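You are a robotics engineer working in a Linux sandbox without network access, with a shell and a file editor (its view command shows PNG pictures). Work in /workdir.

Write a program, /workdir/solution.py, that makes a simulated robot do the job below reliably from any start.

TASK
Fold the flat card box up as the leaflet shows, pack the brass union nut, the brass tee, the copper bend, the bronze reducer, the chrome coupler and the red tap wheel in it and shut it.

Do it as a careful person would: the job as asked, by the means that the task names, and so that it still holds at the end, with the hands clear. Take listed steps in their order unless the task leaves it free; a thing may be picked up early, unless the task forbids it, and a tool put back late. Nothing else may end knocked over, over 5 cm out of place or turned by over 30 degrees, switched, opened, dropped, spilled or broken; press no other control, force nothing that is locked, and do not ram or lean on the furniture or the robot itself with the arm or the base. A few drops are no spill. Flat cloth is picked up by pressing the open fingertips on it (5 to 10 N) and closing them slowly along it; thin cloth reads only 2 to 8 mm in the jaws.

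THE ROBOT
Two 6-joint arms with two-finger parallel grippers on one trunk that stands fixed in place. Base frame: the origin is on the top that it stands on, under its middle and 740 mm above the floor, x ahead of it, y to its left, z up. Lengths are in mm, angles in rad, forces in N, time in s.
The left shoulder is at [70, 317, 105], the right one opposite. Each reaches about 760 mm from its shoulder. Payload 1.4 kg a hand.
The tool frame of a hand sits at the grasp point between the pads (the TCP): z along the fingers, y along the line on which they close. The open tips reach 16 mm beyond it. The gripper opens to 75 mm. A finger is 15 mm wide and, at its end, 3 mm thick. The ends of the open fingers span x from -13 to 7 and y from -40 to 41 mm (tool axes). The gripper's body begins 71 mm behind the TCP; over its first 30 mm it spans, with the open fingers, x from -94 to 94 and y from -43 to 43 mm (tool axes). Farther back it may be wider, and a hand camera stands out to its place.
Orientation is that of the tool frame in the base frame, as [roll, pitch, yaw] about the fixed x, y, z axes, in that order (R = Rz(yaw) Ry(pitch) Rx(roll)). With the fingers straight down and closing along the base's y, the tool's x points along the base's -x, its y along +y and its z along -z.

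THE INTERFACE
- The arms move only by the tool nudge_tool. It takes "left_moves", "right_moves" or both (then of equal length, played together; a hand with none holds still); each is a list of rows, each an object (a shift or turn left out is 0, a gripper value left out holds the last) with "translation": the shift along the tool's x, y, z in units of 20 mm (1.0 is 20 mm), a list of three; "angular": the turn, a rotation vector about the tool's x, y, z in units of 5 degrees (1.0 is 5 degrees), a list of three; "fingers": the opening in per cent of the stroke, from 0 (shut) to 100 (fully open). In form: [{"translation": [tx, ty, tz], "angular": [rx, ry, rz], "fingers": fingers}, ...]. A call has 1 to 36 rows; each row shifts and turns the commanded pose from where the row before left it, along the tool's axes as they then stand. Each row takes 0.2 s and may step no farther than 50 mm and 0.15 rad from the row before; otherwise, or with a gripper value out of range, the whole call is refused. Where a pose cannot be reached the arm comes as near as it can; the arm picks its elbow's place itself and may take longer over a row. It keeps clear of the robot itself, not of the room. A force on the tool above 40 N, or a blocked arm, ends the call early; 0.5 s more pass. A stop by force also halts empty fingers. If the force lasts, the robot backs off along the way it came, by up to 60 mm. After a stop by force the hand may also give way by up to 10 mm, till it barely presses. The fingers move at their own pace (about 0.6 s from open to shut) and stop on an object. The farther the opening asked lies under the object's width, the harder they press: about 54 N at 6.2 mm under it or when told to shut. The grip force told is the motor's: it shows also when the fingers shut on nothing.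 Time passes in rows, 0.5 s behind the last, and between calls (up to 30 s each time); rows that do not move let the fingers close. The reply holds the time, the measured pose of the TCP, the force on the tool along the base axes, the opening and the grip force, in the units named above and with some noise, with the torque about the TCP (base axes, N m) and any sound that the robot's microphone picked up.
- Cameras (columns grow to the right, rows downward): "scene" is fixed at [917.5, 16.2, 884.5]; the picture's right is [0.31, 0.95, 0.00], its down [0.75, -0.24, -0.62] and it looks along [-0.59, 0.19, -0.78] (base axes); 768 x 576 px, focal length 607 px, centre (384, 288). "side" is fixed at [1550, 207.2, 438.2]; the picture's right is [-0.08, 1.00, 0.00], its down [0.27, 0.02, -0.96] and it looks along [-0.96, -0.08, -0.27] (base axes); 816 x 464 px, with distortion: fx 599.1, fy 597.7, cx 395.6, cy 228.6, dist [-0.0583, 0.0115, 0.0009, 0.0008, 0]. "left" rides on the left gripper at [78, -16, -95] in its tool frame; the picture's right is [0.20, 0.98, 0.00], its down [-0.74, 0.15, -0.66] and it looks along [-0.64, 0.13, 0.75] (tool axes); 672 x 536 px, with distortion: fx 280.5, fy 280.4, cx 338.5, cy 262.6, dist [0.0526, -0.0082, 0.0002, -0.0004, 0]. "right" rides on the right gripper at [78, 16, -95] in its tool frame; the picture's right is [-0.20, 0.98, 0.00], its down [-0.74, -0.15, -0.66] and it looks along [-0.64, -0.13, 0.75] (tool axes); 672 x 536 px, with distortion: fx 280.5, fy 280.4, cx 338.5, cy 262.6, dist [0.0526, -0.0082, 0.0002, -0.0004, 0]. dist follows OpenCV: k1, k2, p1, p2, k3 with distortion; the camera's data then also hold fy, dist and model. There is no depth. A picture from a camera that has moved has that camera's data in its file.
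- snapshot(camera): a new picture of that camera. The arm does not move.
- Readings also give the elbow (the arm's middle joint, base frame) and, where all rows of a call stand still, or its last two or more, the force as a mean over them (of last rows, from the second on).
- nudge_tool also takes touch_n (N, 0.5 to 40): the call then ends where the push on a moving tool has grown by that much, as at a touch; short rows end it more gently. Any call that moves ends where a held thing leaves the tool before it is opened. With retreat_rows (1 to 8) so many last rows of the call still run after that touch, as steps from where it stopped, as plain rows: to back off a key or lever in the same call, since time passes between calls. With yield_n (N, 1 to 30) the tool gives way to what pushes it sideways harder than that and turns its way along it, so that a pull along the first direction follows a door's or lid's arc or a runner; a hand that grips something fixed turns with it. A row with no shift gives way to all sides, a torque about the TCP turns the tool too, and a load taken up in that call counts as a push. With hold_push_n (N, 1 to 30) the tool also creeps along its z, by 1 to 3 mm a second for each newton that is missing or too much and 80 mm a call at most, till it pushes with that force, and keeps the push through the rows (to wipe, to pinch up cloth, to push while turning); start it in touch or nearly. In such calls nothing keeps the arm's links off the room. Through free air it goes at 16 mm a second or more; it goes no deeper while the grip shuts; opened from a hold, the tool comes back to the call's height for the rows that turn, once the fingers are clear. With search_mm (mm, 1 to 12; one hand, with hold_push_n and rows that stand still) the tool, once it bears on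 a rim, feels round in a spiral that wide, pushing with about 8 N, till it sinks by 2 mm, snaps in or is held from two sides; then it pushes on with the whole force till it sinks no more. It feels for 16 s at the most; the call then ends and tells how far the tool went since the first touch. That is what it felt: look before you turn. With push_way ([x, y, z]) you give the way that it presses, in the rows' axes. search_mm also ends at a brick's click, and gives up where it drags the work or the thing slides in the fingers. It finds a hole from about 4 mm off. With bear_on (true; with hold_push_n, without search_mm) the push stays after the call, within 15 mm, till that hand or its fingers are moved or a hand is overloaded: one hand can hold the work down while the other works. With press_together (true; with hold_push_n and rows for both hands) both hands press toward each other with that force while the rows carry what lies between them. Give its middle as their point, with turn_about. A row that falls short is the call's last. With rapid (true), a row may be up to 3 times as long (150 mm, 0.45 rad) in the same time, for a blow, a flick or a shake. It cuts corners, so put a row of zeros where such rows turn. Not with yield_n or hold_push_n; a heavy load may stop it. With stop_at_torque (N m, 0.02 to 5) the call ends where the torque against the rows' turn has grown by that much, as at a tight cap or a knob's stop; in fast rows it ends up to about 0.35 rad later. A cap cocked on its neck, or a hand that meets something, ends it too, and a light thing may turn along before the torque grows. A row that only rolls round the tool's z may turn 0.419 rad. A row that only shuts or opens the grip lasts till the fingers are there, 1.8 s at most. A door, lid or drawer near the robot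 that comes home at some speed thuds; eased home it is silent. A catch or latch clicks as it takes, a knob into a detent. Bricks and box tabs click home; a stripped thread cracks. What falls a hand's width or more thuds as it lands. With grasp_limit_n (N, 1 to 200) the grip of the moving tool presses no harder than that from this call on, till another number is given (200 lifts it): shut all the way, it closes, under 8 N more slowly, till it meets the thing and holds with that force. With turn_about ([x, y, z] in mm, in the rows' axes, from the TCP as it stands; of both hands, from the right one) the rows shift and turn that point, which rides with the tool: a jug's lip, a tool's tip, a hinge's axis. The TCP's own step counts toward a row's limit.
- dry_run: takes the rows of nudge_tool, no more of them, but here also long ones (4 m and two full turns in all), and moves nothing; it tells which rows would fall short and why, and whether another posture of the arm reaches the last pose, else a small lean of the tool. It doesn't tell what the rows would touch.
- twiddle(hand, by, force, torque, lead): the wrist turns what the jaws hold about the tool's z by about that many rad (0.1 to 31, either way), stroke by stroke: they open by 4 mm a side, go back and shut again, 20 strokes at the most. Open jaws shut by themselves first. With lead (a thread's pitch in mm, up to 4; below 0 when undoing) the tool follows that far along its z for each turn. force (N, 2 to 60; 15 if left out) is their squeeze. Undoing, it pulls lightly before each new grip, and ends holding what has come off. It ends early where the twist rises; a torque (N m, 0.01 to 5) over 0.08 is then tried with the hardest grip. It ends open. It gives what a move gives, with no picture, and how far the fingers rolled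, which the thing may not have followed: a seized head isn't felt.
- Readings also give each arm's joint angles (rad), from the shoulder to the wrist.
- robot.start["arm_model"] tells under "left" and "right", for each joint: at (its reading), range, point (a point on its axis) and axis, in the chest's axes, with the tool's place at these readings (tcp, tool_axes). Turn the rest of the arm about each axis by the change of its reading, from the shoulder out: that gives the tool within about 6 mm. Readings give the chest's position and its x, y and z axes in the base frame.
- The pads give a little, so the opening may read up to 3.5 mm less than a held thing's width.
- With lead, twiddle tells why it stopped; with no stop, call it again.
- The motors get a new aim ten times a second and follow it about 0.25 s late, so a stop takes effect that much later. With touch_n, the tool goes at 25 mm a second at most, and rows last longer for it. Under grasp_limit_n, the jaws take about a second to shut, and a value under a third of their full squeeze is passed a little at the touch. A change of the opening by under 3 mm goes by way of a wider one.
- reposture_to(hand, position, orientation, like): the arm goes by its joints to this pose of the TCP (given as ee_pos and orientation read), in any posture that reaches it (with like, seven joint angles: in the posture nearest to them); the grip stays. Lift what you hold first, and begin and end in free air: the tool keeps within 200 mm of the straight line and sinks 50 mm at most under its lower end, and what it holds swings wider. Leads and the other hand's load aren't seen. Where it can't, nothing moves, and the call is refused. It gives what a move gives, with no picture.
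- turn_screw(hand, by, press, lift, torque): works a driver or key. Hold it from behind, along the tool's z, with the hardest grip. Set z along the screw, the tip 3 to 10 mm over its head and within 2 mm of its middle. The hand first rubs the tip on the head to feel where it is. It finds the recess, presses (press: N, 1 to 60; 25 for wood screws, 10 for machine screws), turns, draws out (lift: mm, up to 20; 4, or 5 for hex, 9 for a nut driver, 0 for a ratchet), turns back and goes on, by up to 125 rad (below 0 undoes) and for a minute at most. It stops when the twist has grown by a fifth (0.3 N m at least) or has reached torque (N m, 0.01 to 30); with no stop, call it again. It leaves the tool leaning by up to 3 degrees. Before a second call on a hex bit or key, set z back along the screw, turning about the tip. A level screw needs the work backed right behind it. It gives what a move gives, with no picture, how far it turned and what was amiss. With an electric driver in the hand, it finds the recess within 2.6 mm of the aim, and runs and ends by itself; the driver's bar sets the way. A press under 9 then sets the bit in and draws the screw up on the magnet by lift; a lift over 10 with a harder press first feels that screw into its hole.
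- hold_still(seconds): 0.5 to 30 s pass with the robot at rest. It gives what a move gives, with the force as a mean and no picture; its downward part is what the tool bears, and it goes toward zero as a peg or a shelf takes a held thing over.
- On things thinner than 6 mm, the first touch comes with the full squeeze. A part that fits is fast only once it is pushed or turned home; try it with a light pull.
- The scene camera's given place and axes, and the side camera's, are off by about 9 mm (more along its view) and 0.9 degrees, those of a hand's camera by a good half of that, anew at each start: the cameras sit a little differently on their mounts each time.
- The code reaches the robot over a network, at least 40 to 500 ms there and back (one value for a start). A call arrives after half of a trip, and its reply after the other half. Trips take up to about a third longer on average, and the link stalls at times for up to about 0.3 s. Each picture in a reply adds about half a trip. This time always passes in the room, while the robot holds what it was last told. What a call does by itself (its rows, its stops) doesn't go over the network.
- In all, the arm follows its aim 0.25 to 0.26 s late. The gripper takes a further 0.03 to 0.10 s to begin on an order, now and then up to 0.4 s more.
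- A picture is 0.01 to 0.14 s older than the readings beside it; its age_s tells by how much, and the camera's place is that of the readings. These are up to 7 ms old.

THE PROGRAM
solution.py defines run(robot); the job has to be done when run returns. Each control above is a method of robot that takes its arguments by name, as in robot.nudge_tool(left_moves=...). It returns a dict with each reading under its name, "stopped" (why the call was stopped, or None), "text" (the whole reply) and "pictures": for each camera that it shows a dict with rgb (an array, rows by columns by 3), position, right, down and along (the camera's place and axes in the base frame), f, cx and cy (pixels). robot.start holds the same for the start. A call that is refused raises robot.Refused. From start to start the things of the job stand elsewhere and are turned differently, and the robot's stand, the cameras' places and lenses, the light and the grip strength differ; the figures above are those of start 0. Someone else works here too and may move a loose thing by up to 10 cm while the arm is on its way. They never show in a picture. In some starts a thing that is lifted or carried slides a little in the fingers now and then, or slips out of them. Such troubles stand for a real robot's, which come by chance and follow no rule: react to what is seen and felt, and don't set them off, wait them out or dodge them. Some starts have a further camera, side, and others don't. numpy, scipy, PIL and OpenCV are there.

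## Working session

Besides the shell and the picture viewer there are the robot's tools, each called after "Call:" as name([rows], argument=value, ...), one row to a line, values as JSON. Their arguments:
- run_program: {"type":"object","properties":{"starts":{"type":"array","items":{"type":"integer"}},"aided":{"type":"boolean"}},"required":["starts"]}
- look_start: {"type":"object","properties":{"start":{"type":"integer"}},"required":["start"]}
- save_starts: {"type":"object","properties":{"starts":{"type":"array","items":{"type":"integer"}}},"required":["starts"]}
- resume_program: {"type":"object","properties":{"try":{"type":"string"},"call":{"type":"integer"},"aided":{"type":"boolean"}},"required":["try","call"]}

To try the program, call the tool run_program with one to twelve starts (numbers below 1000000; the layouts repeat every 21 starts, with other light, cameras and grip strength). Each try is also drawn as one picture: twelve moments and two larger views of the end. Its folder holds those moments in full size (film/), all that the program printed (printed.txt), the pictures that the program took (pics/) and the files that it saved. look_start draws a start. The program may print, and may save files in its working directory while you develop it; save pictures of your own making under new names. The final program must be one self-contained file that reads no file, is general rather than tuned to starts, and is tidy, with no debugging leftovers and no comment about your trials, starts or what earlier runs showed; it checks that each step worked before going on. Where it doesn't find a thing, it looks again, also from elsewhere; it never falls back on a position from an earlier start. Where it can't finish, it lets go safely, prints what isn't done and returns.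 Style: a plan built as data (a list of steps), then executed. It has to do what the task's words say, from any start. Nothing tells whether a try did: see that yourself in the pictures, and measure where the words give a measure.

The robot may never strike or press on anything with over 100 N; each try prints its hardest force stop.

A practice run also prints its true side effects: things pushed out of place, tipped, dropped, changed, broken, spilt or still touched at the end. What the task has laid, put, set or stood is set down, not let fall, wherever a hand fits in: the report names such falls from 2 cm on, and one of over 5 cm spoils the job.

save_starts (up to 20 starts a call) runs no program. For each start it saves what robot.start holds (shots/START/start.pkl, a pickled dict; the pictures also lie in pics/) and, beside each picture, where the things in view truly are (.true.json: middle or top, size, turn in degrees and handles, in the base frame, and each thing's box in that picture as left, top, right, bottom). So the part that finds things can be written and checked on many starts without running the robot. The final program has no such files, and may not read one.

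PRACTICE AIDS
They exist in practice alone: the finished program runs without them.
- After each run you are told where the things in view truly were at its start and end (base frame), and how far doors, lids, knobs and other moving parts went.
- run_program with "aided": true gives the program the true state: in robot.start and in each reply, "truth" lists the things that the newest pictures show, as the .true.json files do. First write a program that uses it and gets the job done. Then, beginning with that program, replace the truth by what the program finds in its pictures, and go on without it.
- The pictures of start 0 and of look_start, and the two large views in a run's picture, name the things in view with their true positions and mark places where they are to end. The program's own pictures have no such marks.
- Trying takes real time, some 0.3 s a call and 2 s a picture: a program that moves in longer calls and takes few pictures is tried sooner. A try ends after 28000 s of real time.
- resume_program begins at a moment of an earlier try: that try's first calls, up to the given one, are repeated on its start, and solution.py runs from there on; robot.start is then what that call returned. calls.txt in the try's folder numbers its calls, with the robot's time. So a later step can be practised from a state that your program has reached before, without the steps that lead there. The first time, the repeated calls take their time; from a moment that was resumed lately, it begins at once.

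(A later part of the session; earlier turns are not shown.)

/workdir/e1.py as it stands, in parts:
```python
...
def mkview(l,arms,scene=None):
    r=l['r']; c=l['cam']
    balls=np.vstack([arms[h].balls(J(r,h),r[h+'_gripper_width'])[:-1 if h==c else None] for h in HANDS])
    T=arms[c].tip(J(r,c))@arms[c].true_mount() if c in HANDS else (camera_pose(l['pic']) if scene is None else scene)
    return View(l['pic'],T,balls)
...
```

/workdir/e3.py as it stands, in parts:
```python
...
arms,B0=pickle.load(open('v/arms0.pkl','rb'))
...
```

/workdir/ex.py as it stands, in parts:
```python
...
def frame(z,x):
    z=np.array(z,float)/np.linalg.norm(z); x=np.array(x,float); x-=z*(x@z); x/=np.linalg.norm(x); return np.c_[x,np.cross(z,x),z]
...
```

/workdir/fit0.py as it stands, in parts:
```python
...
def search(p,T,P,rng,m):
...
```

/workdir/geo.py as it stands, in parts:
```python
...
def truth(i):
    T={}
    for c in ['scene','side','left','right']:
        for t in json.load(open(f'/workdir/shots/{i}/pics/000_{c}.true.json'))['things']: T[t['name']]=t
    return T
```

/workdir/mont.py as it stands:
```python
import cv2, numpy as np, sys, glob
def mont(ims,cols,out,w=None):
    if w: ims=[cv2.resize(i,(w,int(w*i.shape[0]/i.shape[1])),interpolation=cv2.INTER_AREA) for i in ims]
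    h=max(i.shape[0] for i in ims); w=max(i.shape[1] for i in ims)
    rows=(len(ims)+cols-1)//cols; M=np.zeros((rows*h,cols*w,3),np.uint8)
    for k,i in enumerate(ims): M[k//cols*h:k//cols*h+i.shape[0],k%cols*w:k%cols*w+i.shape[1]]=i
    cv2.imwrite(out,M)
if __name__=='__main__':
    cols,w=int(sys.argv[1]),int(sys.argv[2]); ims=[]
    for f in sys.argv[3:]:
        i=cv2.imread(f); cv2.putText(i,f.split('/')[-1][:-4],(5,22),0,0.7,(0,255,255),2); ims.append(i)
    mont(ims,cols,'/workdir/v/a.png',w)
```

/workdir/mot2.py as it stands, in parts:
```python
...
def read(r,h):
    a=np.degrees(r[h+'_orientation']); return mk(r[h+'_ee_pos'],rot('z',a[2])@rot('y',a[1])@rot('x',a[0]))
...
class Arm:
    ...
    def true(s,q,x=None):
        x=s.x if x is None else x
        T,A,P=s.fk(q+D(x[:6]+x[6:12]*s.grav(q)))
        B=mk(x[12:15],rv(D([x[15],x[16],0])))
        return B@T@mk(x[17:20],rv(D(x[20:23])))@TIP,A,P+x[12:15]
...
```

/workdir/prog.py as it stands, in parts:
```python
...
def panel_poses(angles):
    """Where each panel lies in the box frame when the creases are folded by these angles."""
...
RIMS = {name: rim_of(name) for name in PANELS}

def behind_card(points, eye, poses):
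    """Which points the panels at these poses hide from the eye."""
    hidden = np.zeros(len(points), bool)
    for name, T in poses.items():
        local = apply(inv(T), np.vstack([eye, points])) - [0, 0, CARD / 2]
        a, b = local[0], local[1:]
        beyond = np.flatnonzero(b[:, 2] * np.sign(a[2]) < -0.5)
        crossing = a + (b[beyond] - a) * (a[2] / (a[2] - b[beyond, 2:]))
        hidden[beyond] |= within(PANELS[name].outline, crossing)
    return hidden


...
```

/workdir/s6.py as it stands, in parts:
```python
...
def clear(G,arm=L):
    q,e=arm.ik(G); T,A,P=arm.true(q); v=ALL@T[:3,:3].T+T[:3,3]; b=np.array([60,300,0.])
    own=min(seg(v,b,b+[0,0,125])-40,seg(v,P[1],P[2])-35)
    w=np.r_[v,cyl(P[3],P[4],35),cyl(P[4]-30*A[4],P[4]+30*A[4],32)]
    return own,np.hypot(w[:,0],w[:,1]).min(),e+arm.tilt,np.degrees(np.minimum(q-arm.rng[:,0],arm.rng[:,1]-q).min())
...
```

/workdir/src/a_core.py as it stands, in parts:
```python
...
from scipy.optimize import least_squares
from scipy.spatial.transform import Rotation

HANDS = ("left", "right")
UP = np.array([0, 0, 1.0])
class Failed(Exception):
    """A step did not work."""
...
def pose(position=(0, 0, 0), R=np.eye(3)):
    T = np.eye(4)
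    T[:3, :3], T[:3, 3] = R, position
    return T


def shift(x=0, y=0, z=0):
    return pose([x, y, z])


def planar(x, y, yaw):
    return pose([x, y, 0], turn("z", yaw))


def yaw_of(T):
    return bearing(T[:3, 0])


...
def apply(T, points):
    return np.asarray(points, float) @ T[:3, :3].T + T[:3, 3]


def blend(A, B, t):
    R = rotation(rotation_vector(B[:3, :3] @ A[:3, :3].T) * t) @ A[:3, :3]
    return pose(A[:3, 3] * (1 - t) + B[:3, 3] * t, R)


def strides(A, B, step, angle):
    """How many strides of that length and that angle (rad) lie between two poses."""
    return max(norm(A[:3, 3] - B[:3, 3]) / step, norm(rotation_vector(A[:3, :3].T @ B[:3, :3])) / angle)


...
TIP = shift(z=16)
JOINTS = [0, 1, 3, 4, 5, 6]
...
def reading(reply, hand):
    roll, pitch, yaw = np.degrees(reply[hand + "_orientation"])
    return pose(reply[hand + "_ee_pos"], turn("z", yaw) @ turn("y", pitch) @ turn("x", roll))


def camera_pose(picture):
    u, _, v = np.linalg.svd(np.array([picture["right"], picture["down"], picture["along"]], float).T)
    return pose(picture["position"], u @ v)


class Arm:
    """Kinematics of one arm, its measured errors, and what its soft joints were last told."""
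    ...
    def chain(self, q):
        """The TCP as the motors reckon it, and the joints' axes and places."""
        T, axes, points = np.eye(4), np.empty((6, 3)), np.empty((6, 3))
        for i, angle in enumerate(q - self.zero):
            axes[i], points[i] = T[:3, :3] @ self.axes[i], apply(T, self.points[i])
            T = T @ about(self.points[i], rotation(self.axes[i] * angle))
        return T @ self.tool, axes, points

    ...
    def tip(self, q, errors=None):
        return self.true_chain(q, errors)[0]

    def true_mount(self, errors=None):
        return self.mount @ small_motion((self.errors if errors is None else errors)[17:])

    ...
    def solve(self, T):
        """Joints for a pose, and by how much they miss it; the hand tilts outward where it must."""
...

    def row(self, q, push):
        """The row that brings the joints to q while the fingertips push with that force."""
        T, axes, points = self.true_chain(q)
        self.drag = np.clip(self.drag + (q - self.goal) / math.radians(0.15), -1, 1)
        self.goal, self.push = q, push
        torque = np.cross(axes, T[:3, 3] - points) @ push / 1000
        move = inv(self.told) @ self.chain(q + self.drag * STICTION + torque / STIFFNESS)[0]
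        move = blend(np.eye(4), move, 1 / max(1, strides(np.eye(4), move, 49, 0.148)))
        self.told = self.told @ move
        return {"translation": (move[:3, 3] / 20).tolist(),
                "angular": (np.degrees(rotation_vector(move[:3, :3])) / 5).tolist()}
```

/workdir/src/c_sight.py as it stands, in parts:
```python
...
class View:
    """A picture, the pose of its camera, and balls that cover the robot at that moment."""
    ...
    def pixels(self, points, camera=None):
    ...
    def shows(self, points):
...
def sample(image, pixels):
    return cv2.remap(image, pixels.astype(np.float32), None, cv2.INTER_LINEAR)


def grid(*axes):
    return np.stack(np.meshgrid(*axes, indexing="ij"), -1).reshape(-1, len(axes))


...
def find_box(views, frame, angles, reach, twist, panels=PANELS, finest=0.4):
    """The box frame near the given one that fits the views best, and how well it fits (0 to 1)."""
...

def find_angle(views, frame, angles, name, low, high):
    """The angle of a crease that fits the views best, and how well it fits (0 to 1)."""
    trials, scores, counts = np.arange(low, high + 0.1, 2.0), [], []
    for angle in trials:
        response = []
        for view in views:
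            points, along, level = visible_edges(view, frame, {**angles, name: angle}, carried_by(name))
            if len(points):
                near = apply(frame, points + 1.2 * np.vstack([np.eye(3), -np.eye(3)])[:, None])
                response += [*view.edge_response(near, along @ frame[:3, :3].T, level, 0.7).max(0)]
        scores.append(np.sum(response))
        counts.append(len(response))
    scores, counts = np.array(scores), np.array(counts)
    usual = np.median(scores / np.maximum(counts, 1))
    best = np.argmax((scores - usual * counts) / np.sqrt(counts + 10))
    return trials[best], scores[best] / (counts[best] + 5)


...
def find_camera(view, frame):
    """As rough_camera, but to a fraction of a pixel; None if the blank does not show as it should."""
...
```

View /workdir/v/a.png

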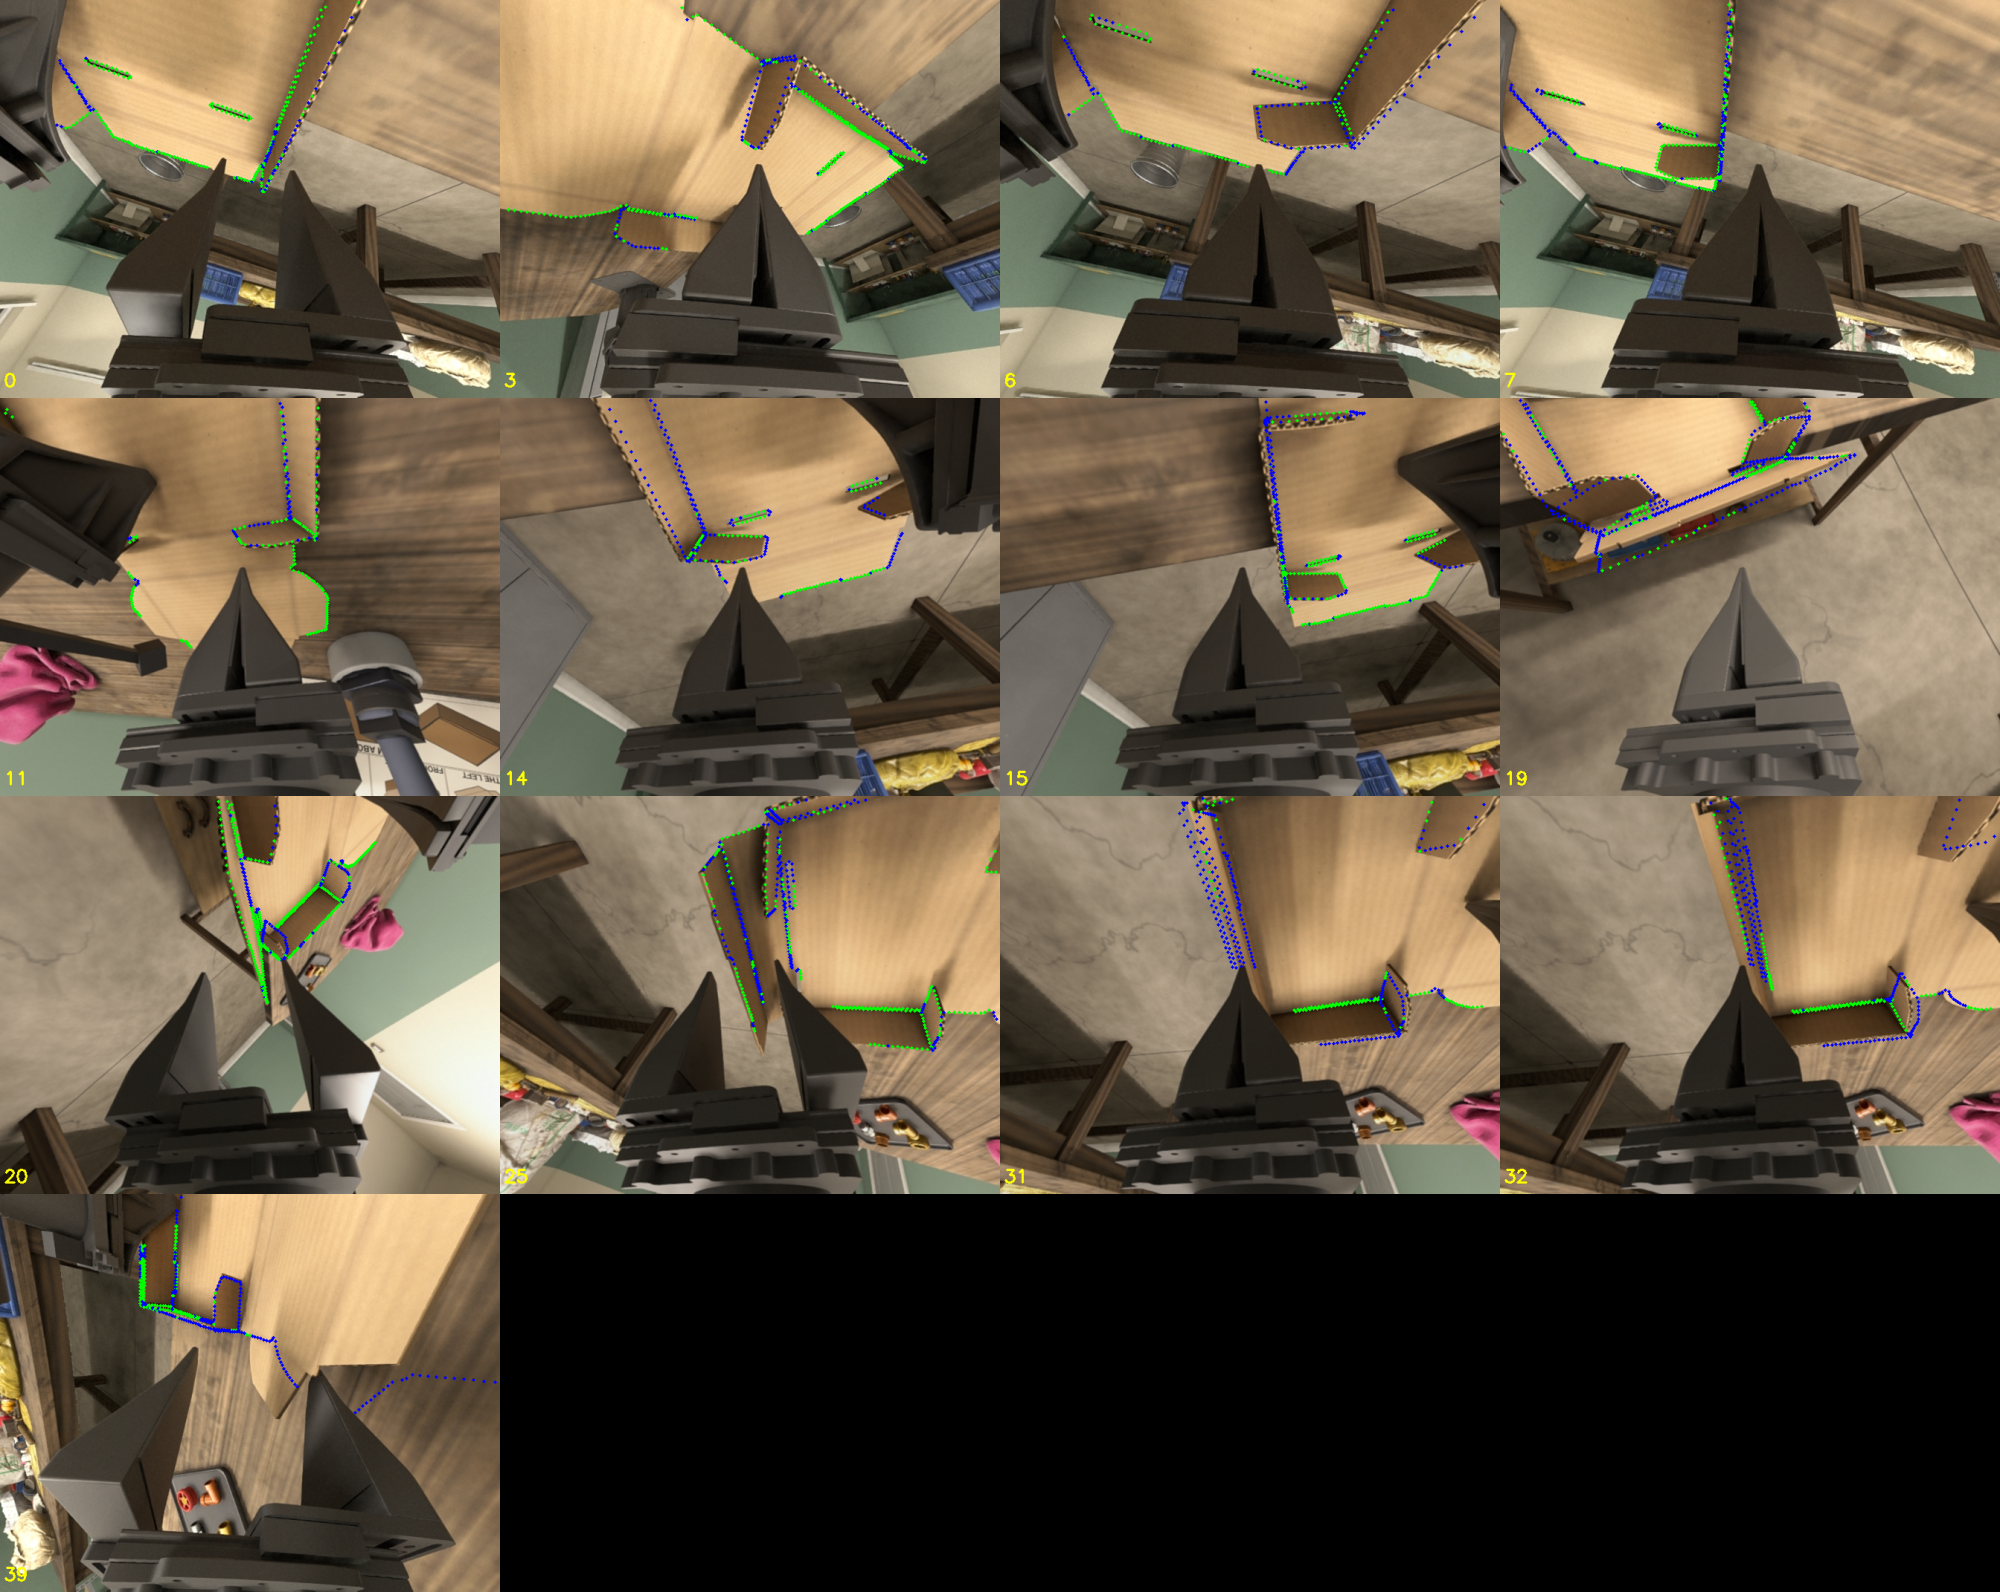

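```bash
cd /workdir; cat runs/*/printed.txt | grep '^!!' | sed -E 's/[0-9.]+/N/g' | sort | uniq -c | sort -rn | cut -c1-420 | head -20; python3 - <<'E'
from geo import truth
import numpy as np,pickle
for i in range(20):
    T=truth(i); o=[]
    for n in ('flat card box','fittings tray','pink t-shirt'):
        if n in T:
            x,y=T[n]['centre'][:2]; o.append('%5.0f %4.0f %5.0f'%((x+y)/2**.5-254.6,301.3-(x-y)/2**.5,T[n].get('yaw',45)-45))
        else: o.append('-')
    s=pickle.load(open(f'shots/{i}/start.pkl','rb'))
    print(i,' | '.join(o),T['pink t-shirt'].get('top_z'),s['left_ee_pos'],s['pictures']['scene'].get('dist'))
E
```

```text
     10 !! ['stops so far: N, the hardest at N N']
      6 !! ['stopped in row N (right hand): the held thing left the tool; the commanded pose is now the measured one']
      3 !! ['stops so far: N, the hardest at N N', 'stopped in row N (right hand): the force on the tool passed its limit at N N (the readings are from after the stop); the commanded pose is now the measured one']
      2 !! ['heard: click, click']
      2 !! ["left hand out of reach, approached as far as the arm can: row N (row N: the arm would meet the robot's body; short by N mm and N rad)"]
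0    28  223    -5 | - |   370  416     0 126.0 [162.4, 542.0, 123.7] None
1     7  178   -20 | - |   370  416     0 124.0 [190.4, 626.3, 107.5] None
2   -23  178    -7 |   271  118   -84 |   320  415     0 128.0 [397.6, 295.3, 121.1] None
3   -18  219     7 |   296  177   -89 |   320  415     0 128.0 [396.6, 295.1, 121.0] None
4   -42  199     3 | - |   320  415     0 128.0 [186.4, 625.0, 117.9] None
5   -25  195    10 | - |   320  433     0 89.0 [197.7, 625.1, 127.8] None
6   -54  201   -13 | - |   320  419     0 113.0 [189.1, 627.3, 121.1] None
7   -35  204   -18 |   303  125   -96 |   320  415     0 128.0 [396.5, 295.3, 128.9] None
8   -38  225   -21 |   234  137   101 |   320  415     0 128.0 [398.5, 295.2, 113.0] None
9   -54  230     5 |   281  110   -10 |   271  415     0 128.0 [396.6, 295.6, 121.3] None
10   -59  194    19 |   298  183  -170 |   271  415     0 128.0 [396.1, 295.0, 120.8] None
11   -31  178    -7 | - |   320  418     0 118.0 [158.5, 537.7, 131.1] None
12   -25  184   -33 | - |   317  431     0 94.0 [187.1, 623.7, 122.2] None
13   -65  216   -12 |   202  110   -86 |   320  415     0 128.0 [396.7, 295.7, 132.8] None
14   -71  199   -12 |   255  119   -82 |   320  415     0 128.0 [396.7, 295.6, 121.0] None
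15    -8  193    22 | - |   320  423     0 105.0 [167.6, 537.1, 125.7] None
16   -53  209   -22 |   317  161   -42 |   320  415     0 128.0 [394.7, 295.5, 121.0] None
17  -110  180     7 |   226  148   131 |   220  415     0 128.0 [396.6, 295.4, 125.9] None
18   -15  230    -8 |   279  140    75 |   370  415     0 128.0 [395.5, 295.7, 121.1] None
19   -40  210   -15 | - |   320  424     0 104.0 [189.2, 626.8, 126.5] None
```

```bash
cd /workdir
cat > src/e_rig.py <<'E'
# ---------------------------------------------------------------- moving

NO_PUSH = np.zeros(3)
CEILING = 190


class Rig:
    """The two arms and what is known of the box. Poses and pushes are given in the box frame."""

    def __init__(self, robot):
        self.robot, self.reply, self.sounds = robot, robot.start, ""
        self.arms = {hand: Arm(hand, robot.start) for hand in HANDS}
        self.scene = camera_pose(robot.start["pictures"]["scene"])
        self.box, self.table, self.angles = np.eye(4), None, {}
        self.sightings, self.placements, self.fittings = [], [], {}
        self.holder, self.carrying = None, False

    def joints(self, hand):
        return np.array(self.reply[hand + "_joint angles"])[JOINTS]

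    def width(self, hand):
        return self.reply[hand + "_gripper_width"]

    def at(self, hand):
        return inv(self.box) @ self.arms[hand].tip(self.joints(hand))

    def aim(self, hand):
        return inv(self.box) @ self.arms[hand].tip(self.arms[hand].goal)

    def balls(self, hand):
        return self.arms[hand].balls(self.joints(hand), self.width(hand))

    def call(self, tool, **arguments):
        self.reply = getattr(self.robot, tool)(**arguments)
        self.sounds += " ".join(re.findall(r"heard:.*", self.reply["text"]))

    def wait(self, seconds):
        self.call("hold_still", seconds=seconds)

    def view(self, camera):
        picture = self.robot.snapshot(camera=camera)["pictures"][camera]
        balls = np.vstack([self.balls(hand)[:-1 if hand == camera else None] for hand in HANDS])
        if camera == "scene":
            return View(picture, self.scene, balls)
        arm = self.arms[camera]
        creep = inv(reading(self.reply, camera) @ TIP @ arm.mount) @ camera_pose(picture)
        return View(picture, arm.tip(self.joints(camera)) @ arm.true_mount() @ creep, balls)

    def settle_for_reading(self):
        """Take the arms' measured places as their aims."""
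        for hand, arm in self.arms.items():
            arm.told, arm.goal, arm.push = reading(self.reply, hand), self.joints(hand), NO_PUSH

    def play(self, paths, widths):
        """Run lists of (joints, push) together; a width is an opening or a pair (from, to)."""
        count, done = max(map(len, paths.values())), 0
        while done < count:
            moves = {}
            for hand, path in paths.items():
                moves[hand + "_moves"] = rows = []
                for i in range(done, min(done + 36, count)):
                    rows.append(self.arms[hand].row(*path[min(i, len(path) - 1)]))
                    if hand in widths:
                        rows[-1]["fingers"] = float(np.interp(i + 1, [0, count], np.resize(widths[hand], 2))) / 0.75
            self.call("nudge_tool", **moves)
            stop = self.reply["stopped"]
            if stop and "left the tool" in stop and not self.carrying:
                for hand, arm in self.arms.items():
                    arm.told = reading(self.reply, hand)
                    paths.setdefault(hand, [(arm.goal, arm.push)])
                row = re.search(r"row (\d+)", self.reply["text"])
                done = min(done + (int(row[1]) - 1 if row else 0), count - 1)
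            elif stop:
                self.settle_for_reading()
                raise Failed(stop)
            elif "out of reach" in self.reply["text"]:
                for hand in paths:
                    self.call("reposture_to", hand=hand, position=self.reply[hand + "_ee_pos"],
                              orientation=self.reply[hand + "_orientation"], like=self.reply[hand + "_joint angles"])
                self.settle_for_reading()
                raise Failed("an arm could not reach its pose")
            else:
                done += 36

    def move(self, step=30, angle=0.1, grip=None, **ways):
        """Move hands together in straight lines, each through a list of poses or (pose, push)."""
        lines = {}
        for hand, way in ways.items():
            way = [p if isinstance(p, tuple) else (p, NO_PUSH) for p in (way if isinstance(way, list) else [way])]
            lines[hand] = [(self.box @ self.aim(hand), self.arms[hand].push)]
            lines[hand] += [(self.box @ T, self.box[:3, :3] @ push) for T, push in way]
        paths = {hand: [] for hand in ways}
        for k in range(1, max(map(len, lines.values()))):
            legs = {hand: (line[min(k, len(line)) - 1], line[min(k, len(line) - 1)]) for hand, line in lines.items()}
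            n = max(math.ceil(strides(A, B, step, angle) + norm(g - f) / 3 - 1e-6) for (A, f), (B, g) in legs.values())
            for hand, ((A, f), (B, g)) in legs.items():
                for t in np.linspace(0, 1, max(n, 1) + 1)[1:]:
                    paths[hand].append((self.arms[hand].solve(blend(A, B, t))[0], f + (g - f) * t))
        self.play(paths, grip or {})

    def grip(self, hand, width):
        self.play({hand: [(self.arms[hand].goal, self.arms[hand].push)]}, {hand: width})

    def crowding(self, hand, path, width):
        """How much the joint path crowds the box, the table, the trunk and both arms; 0 if it is clear."""
        arm, other = self.arms[hand], self.balls(HANDS[hand == "left"])
        card = apply(self.box, card_points(self.angles))
        total = 0
        for q in path:
            balls = arm.balls(q, width)
            centres, radii = balls[2:, :3], balls[2:, 3]
            gaps = [cdist(centres, card).min(1) - radii,
                    (cdist(centres, other[:, :3]) - other[:, 3]).min(1) - radii,
                    norm(centres[:, :2], axis=1) - radii - np.where(centres[:, 2] < 100, 60, 40),
                    (cdist(centres[17:], [arm.foot + 40 * UP, *balls[:9, :3]]) - 45).min(1) - radii[17:]]
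            if self.table is not None:
                gaps.append(np.hypot(np.minimum(apply(inv(self.table), centres)[:, 1], 0),
                                     np.maximum(centres[:, 2], 0)) - radii - 10)
            total += sum(max(20 - gap.min(), 0) ** 2 for gap in gaps)
        return total

    def travel(self, hand, goal, width):
        """Swing a hand by its joints to a pose, by the way that keeps clearest of everything."""
        arm = self.arms[hand]
        start, end = arm.tip(arm.goal), self.box @ goal
        routes = [[]] + [[shift(z=up) @ start, shift(z=max(start[2, 3] + up - end[2, 3], 30)) @ end] for up in (40, 90)]
        routes += [[shift(z=up) @ start] for up in (40, 90)] + [[shift(z=up) @ end] for up in (50, 110)]
        routes += [[start @ shift(z=-50), end @ shift(z=-50)]]
        routes += [[pose([*start[:2, 3], high], start[:3, :3]), pose([*end[:2, 3], high], end[:3, :3])]
                   for high in (CEILING - 50, CEILING)]
        best = None
        for route in routes:
            path = [arm.goal]
            for T in route + [end]:
                path += arm.swing(path[-1], arm.solve(T)[0])
            crowding = self.crowding(hand, path[1:-1], max(width, self.width(hand)) if len(path) < 6 else width)
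            if best is None or crowding + 15 * len(path) < best[0]:
                best = crowding + 15 * len(path), path
            if crowding < 20:
                break
        self.play({hand: [(q, NO_PUSH) for q in best[1][1:]]}, {hand: width})

    def lift_off(self, hand, height=60):
        """Ease a hand's push and take it straight up."""
        self.move(**{hand: [self.aim(hand), shift(z=height) @ self.aim(hand)]})
E
python3 - <<'E'
s=open('src/a_core.py').read()
s=s.replace("from scipy.spatial.transform","from scipy.spatial.distance import cdist\nfrom scipy.spatial.transform")
s=s.replace('''    def row(self, q, push):''','''    def swing(self, start, end):
        """Even steps from one set of joints to another, each short enough for a row."""
        places = [self.chain(q)[0] for q in np.linspace(start, end, 5)]
        n = math.ceil(4 * max(strides(A, B, 42, 0.13) for A, B in zip(places, places[1:])))
        return list(np.linspace(start, end, max(n, 1) + 1)[1:])

    def row(self, q, push):''')
open('src/a_core.py','w').write(s)
s=open('src/b_box.py').read()
s=s.replace('''def behind_card''','''def card_points(angles):
    """Points all over the card, in the box frame."""
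    return np.vstack([apply(T, RIMS[name][0][::3] * k + RIMS[name][0].mean(0) * (1 - k))
                      for name, T in panel_poses(angles).items() for k in ((1, 0.7, 0.4) if name == "lid" else (1,))])


def behind_card''')
open('src/b_box.py','w').write(s)
s=open('src/c_sight.py').read()
s=s.replace('''def find_angle(''','''def search_box(view, centre, angles):
    """As find_box, for a box that may be turned any way and lie far from that point."""
    guesses = [find_box([view], planar(*centre[:2], yaw), angles, 150, 15, finest=8) for yaw in range(0, 360, 30)]
    guesses.sort(key=lambda guess: -guess[1])
    return max((find_box([view], frame, angles, 16, 4) for frame, _ in guesses[:3]), key=lambda guess: guess[1])


def find_angle(''')
open('src/c_sight.py','w').write(s)
E
python3 build.py; cat > e2.py <<'E'
from e1 import *
from geo import truth
for i in range(20):
    st=pickle.load(open(f'shots/{i}/start.pkl','rb')); arms={h:Arm(h,st) for h in HANDS}
    v=mkview(dict(r=st,cam='scene',pic=st['pictures']['scene']),arms); t=time.time()
    f,q=search_box(v,[240,90],{}); b=truth(i)['flat card box']; B=planar(*b['centre'][:2],b['yaw']); d=inv(B)@f
    c=find_camera(v,f); e=''
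    if c is not None:
        v.pose=B@c; 
        e=[(n.split()[-1],(v.pixels(np.array(x['centre']))-np.reshape(x['box'],(2,2)).mean(0)).round().tolist()) for n,x in {x['name']:x for x in __import__('json').load(open(f'shots/{i}/pics/000_scene.true.json'))['things']}.items() if n in('red tap wheel','brass union nut')]
    print(i,d[:2,3].round(),'%.1f q%.2f %.1fs'%(yaw_of(d),q,time.time()-t),e)
E
python3 e2.py
```

```text
0 [ -4. -27.] -0.3 q0.51 2.8s [('nut', [-1.0, 0.0]), ('wheel', [-2.0, 2.0])]
1 [-4. -5.] 0.9 q0.51 2.7s [('nut', [0.0, -1.0]), ('wheel', [-1.0, -0.0])]
2 [-14. -19.] 0.5 q0.50 2.5s [('nut', [-1.0, 0.0]), ('wheel', [-2.0, 0.0])]
3 [-0. -3.] -0.8 q0.46 2.1s [('nut', [-0.0, -0.0]), ('wheel', [-1.0, 0.0])]
4 [-12. -26.] 0.3 q0.37 2.5s [('nut', [0.0, -1.0]), ('wheel', [-0.0, -1.0])]
5 [18. 21.] -0.0 q0.38 2.4s [('nut', [0.0, -1.0]), ('wheel', [-1.0, -0.0])]
6 [19. 12.] -0.8 q0.46 2.4s [('nut', [-2.0, 0.0]), ('wheel', [-2.0, 0.0])]
7 [0. 1.] 0.0 q0.46 2.3s [('nut', [-1.0, -0.0]), ('wheel', [-2.0, 1.0])]
8 [-25.  13.] -0.1 q0.34 2.3s [('nut', [1.0, 0.0]), ('wheel', [0.0, -0.0])]
9 [-13.  -6.] 0.5 q0.54 2.3s [('nut', [1.0, -1.0]), ('wheel', [0.0, -1.0])]
10 [  4. -27.] -0.0 q0.31 2.4s [('nut', [-1.0, 0.0]), ('wheel', [-1.0, 0.0])]
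11 [ 2. -7.] 0.8 q0.51 2.5s [('nut', [1.0, 0.0]), ('wheel', [1.0, 0.0])]
12 [-25. -13.] 0.7 q0.31 2.4s [('nut', [0.0, -1.0]), ('wheel', [1.0, -0.0])]
13 [-16.  -2.] -0.2 q0.38 2.4s [('nut', [-1.0, -0.0]), ('wheel', [0.0, -0.0])]
14 [ 1. -2.] -0.1 q0.41 1.9s [('nut', [-1.0, -0.0]), ('wheel', [-2.0, -0.0])]
15 [-22.  25.] 0.8 q0.23 2.4s [('nut', [-0.0, -0.0]), ('wheel', [-1.0, -1.0])]
16 [  7. -19.] 0.5 q0.42 2.2s [('nut', [-2.0, -0.0]), ('wheel', [-2.0, 1.0])]
17 [24. -3.] -0.4 q0.31 2.0s [('nut', [-2.0, 1.0]), ('wheel', [-1.0, 0.0])]
18 [11. 13.] -1.3 q0.51 1.9s [('nut', [-2.0, 0.0]), ('wheel', [-1.0, 0.0])]
19 [-8. 19.] 0.7 q0.44 2.6s [('nut', [0.0, -2.0]), ('wheel', [-0.0, -2.0])]
```

```bash
cd /workdir; cat > e2.py <<'E'
from e1 import *
from geo import truth
from mont import mont
ims=[]
for i in (0,2,5,7,10,12,14,16,17,18):
    st=pickle.load(open(f'shots/{i}/start.pkl','rb')); arms={h:Arm(h,st) for h in HANDS}
    v=mkview(dict(r=st,cam='scene',pic=st['pictures']['scene']),arms)
    b=truth(i)['flat card box']; B=planar(*b['centre'][:2],b['yaw']); f,q=find_box([v],B,{},40,4); v.pose=B@find_camera(v,f)
    TAB=planar((254.6+301.3)/2**.5,(254.6-301.3)/2**.5,45)
    P=apply(TAB,grid(np.arange(300,-100,-2.),np.arange(-350,450,2.),[0])[:,[1,0,2]]); sh=v.shows(P).reshape(200,400)
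    im=sample(v.rgb,v.pixels(P).reshape(200,400,2)); w=np.log((im[...,0]+8)/(im[...,2]+8))
    w=np.clip(w*300,0,255)*sh
    o=np.hstack([im[...,::-1],np.dstack([w]*3)]).astype(np.uint8); o[150,::8]=(0,255,0); ims.append(o)
mont(ims,2,'v/a.png')
E
python3 e2.py
```

```text
(no output)
```

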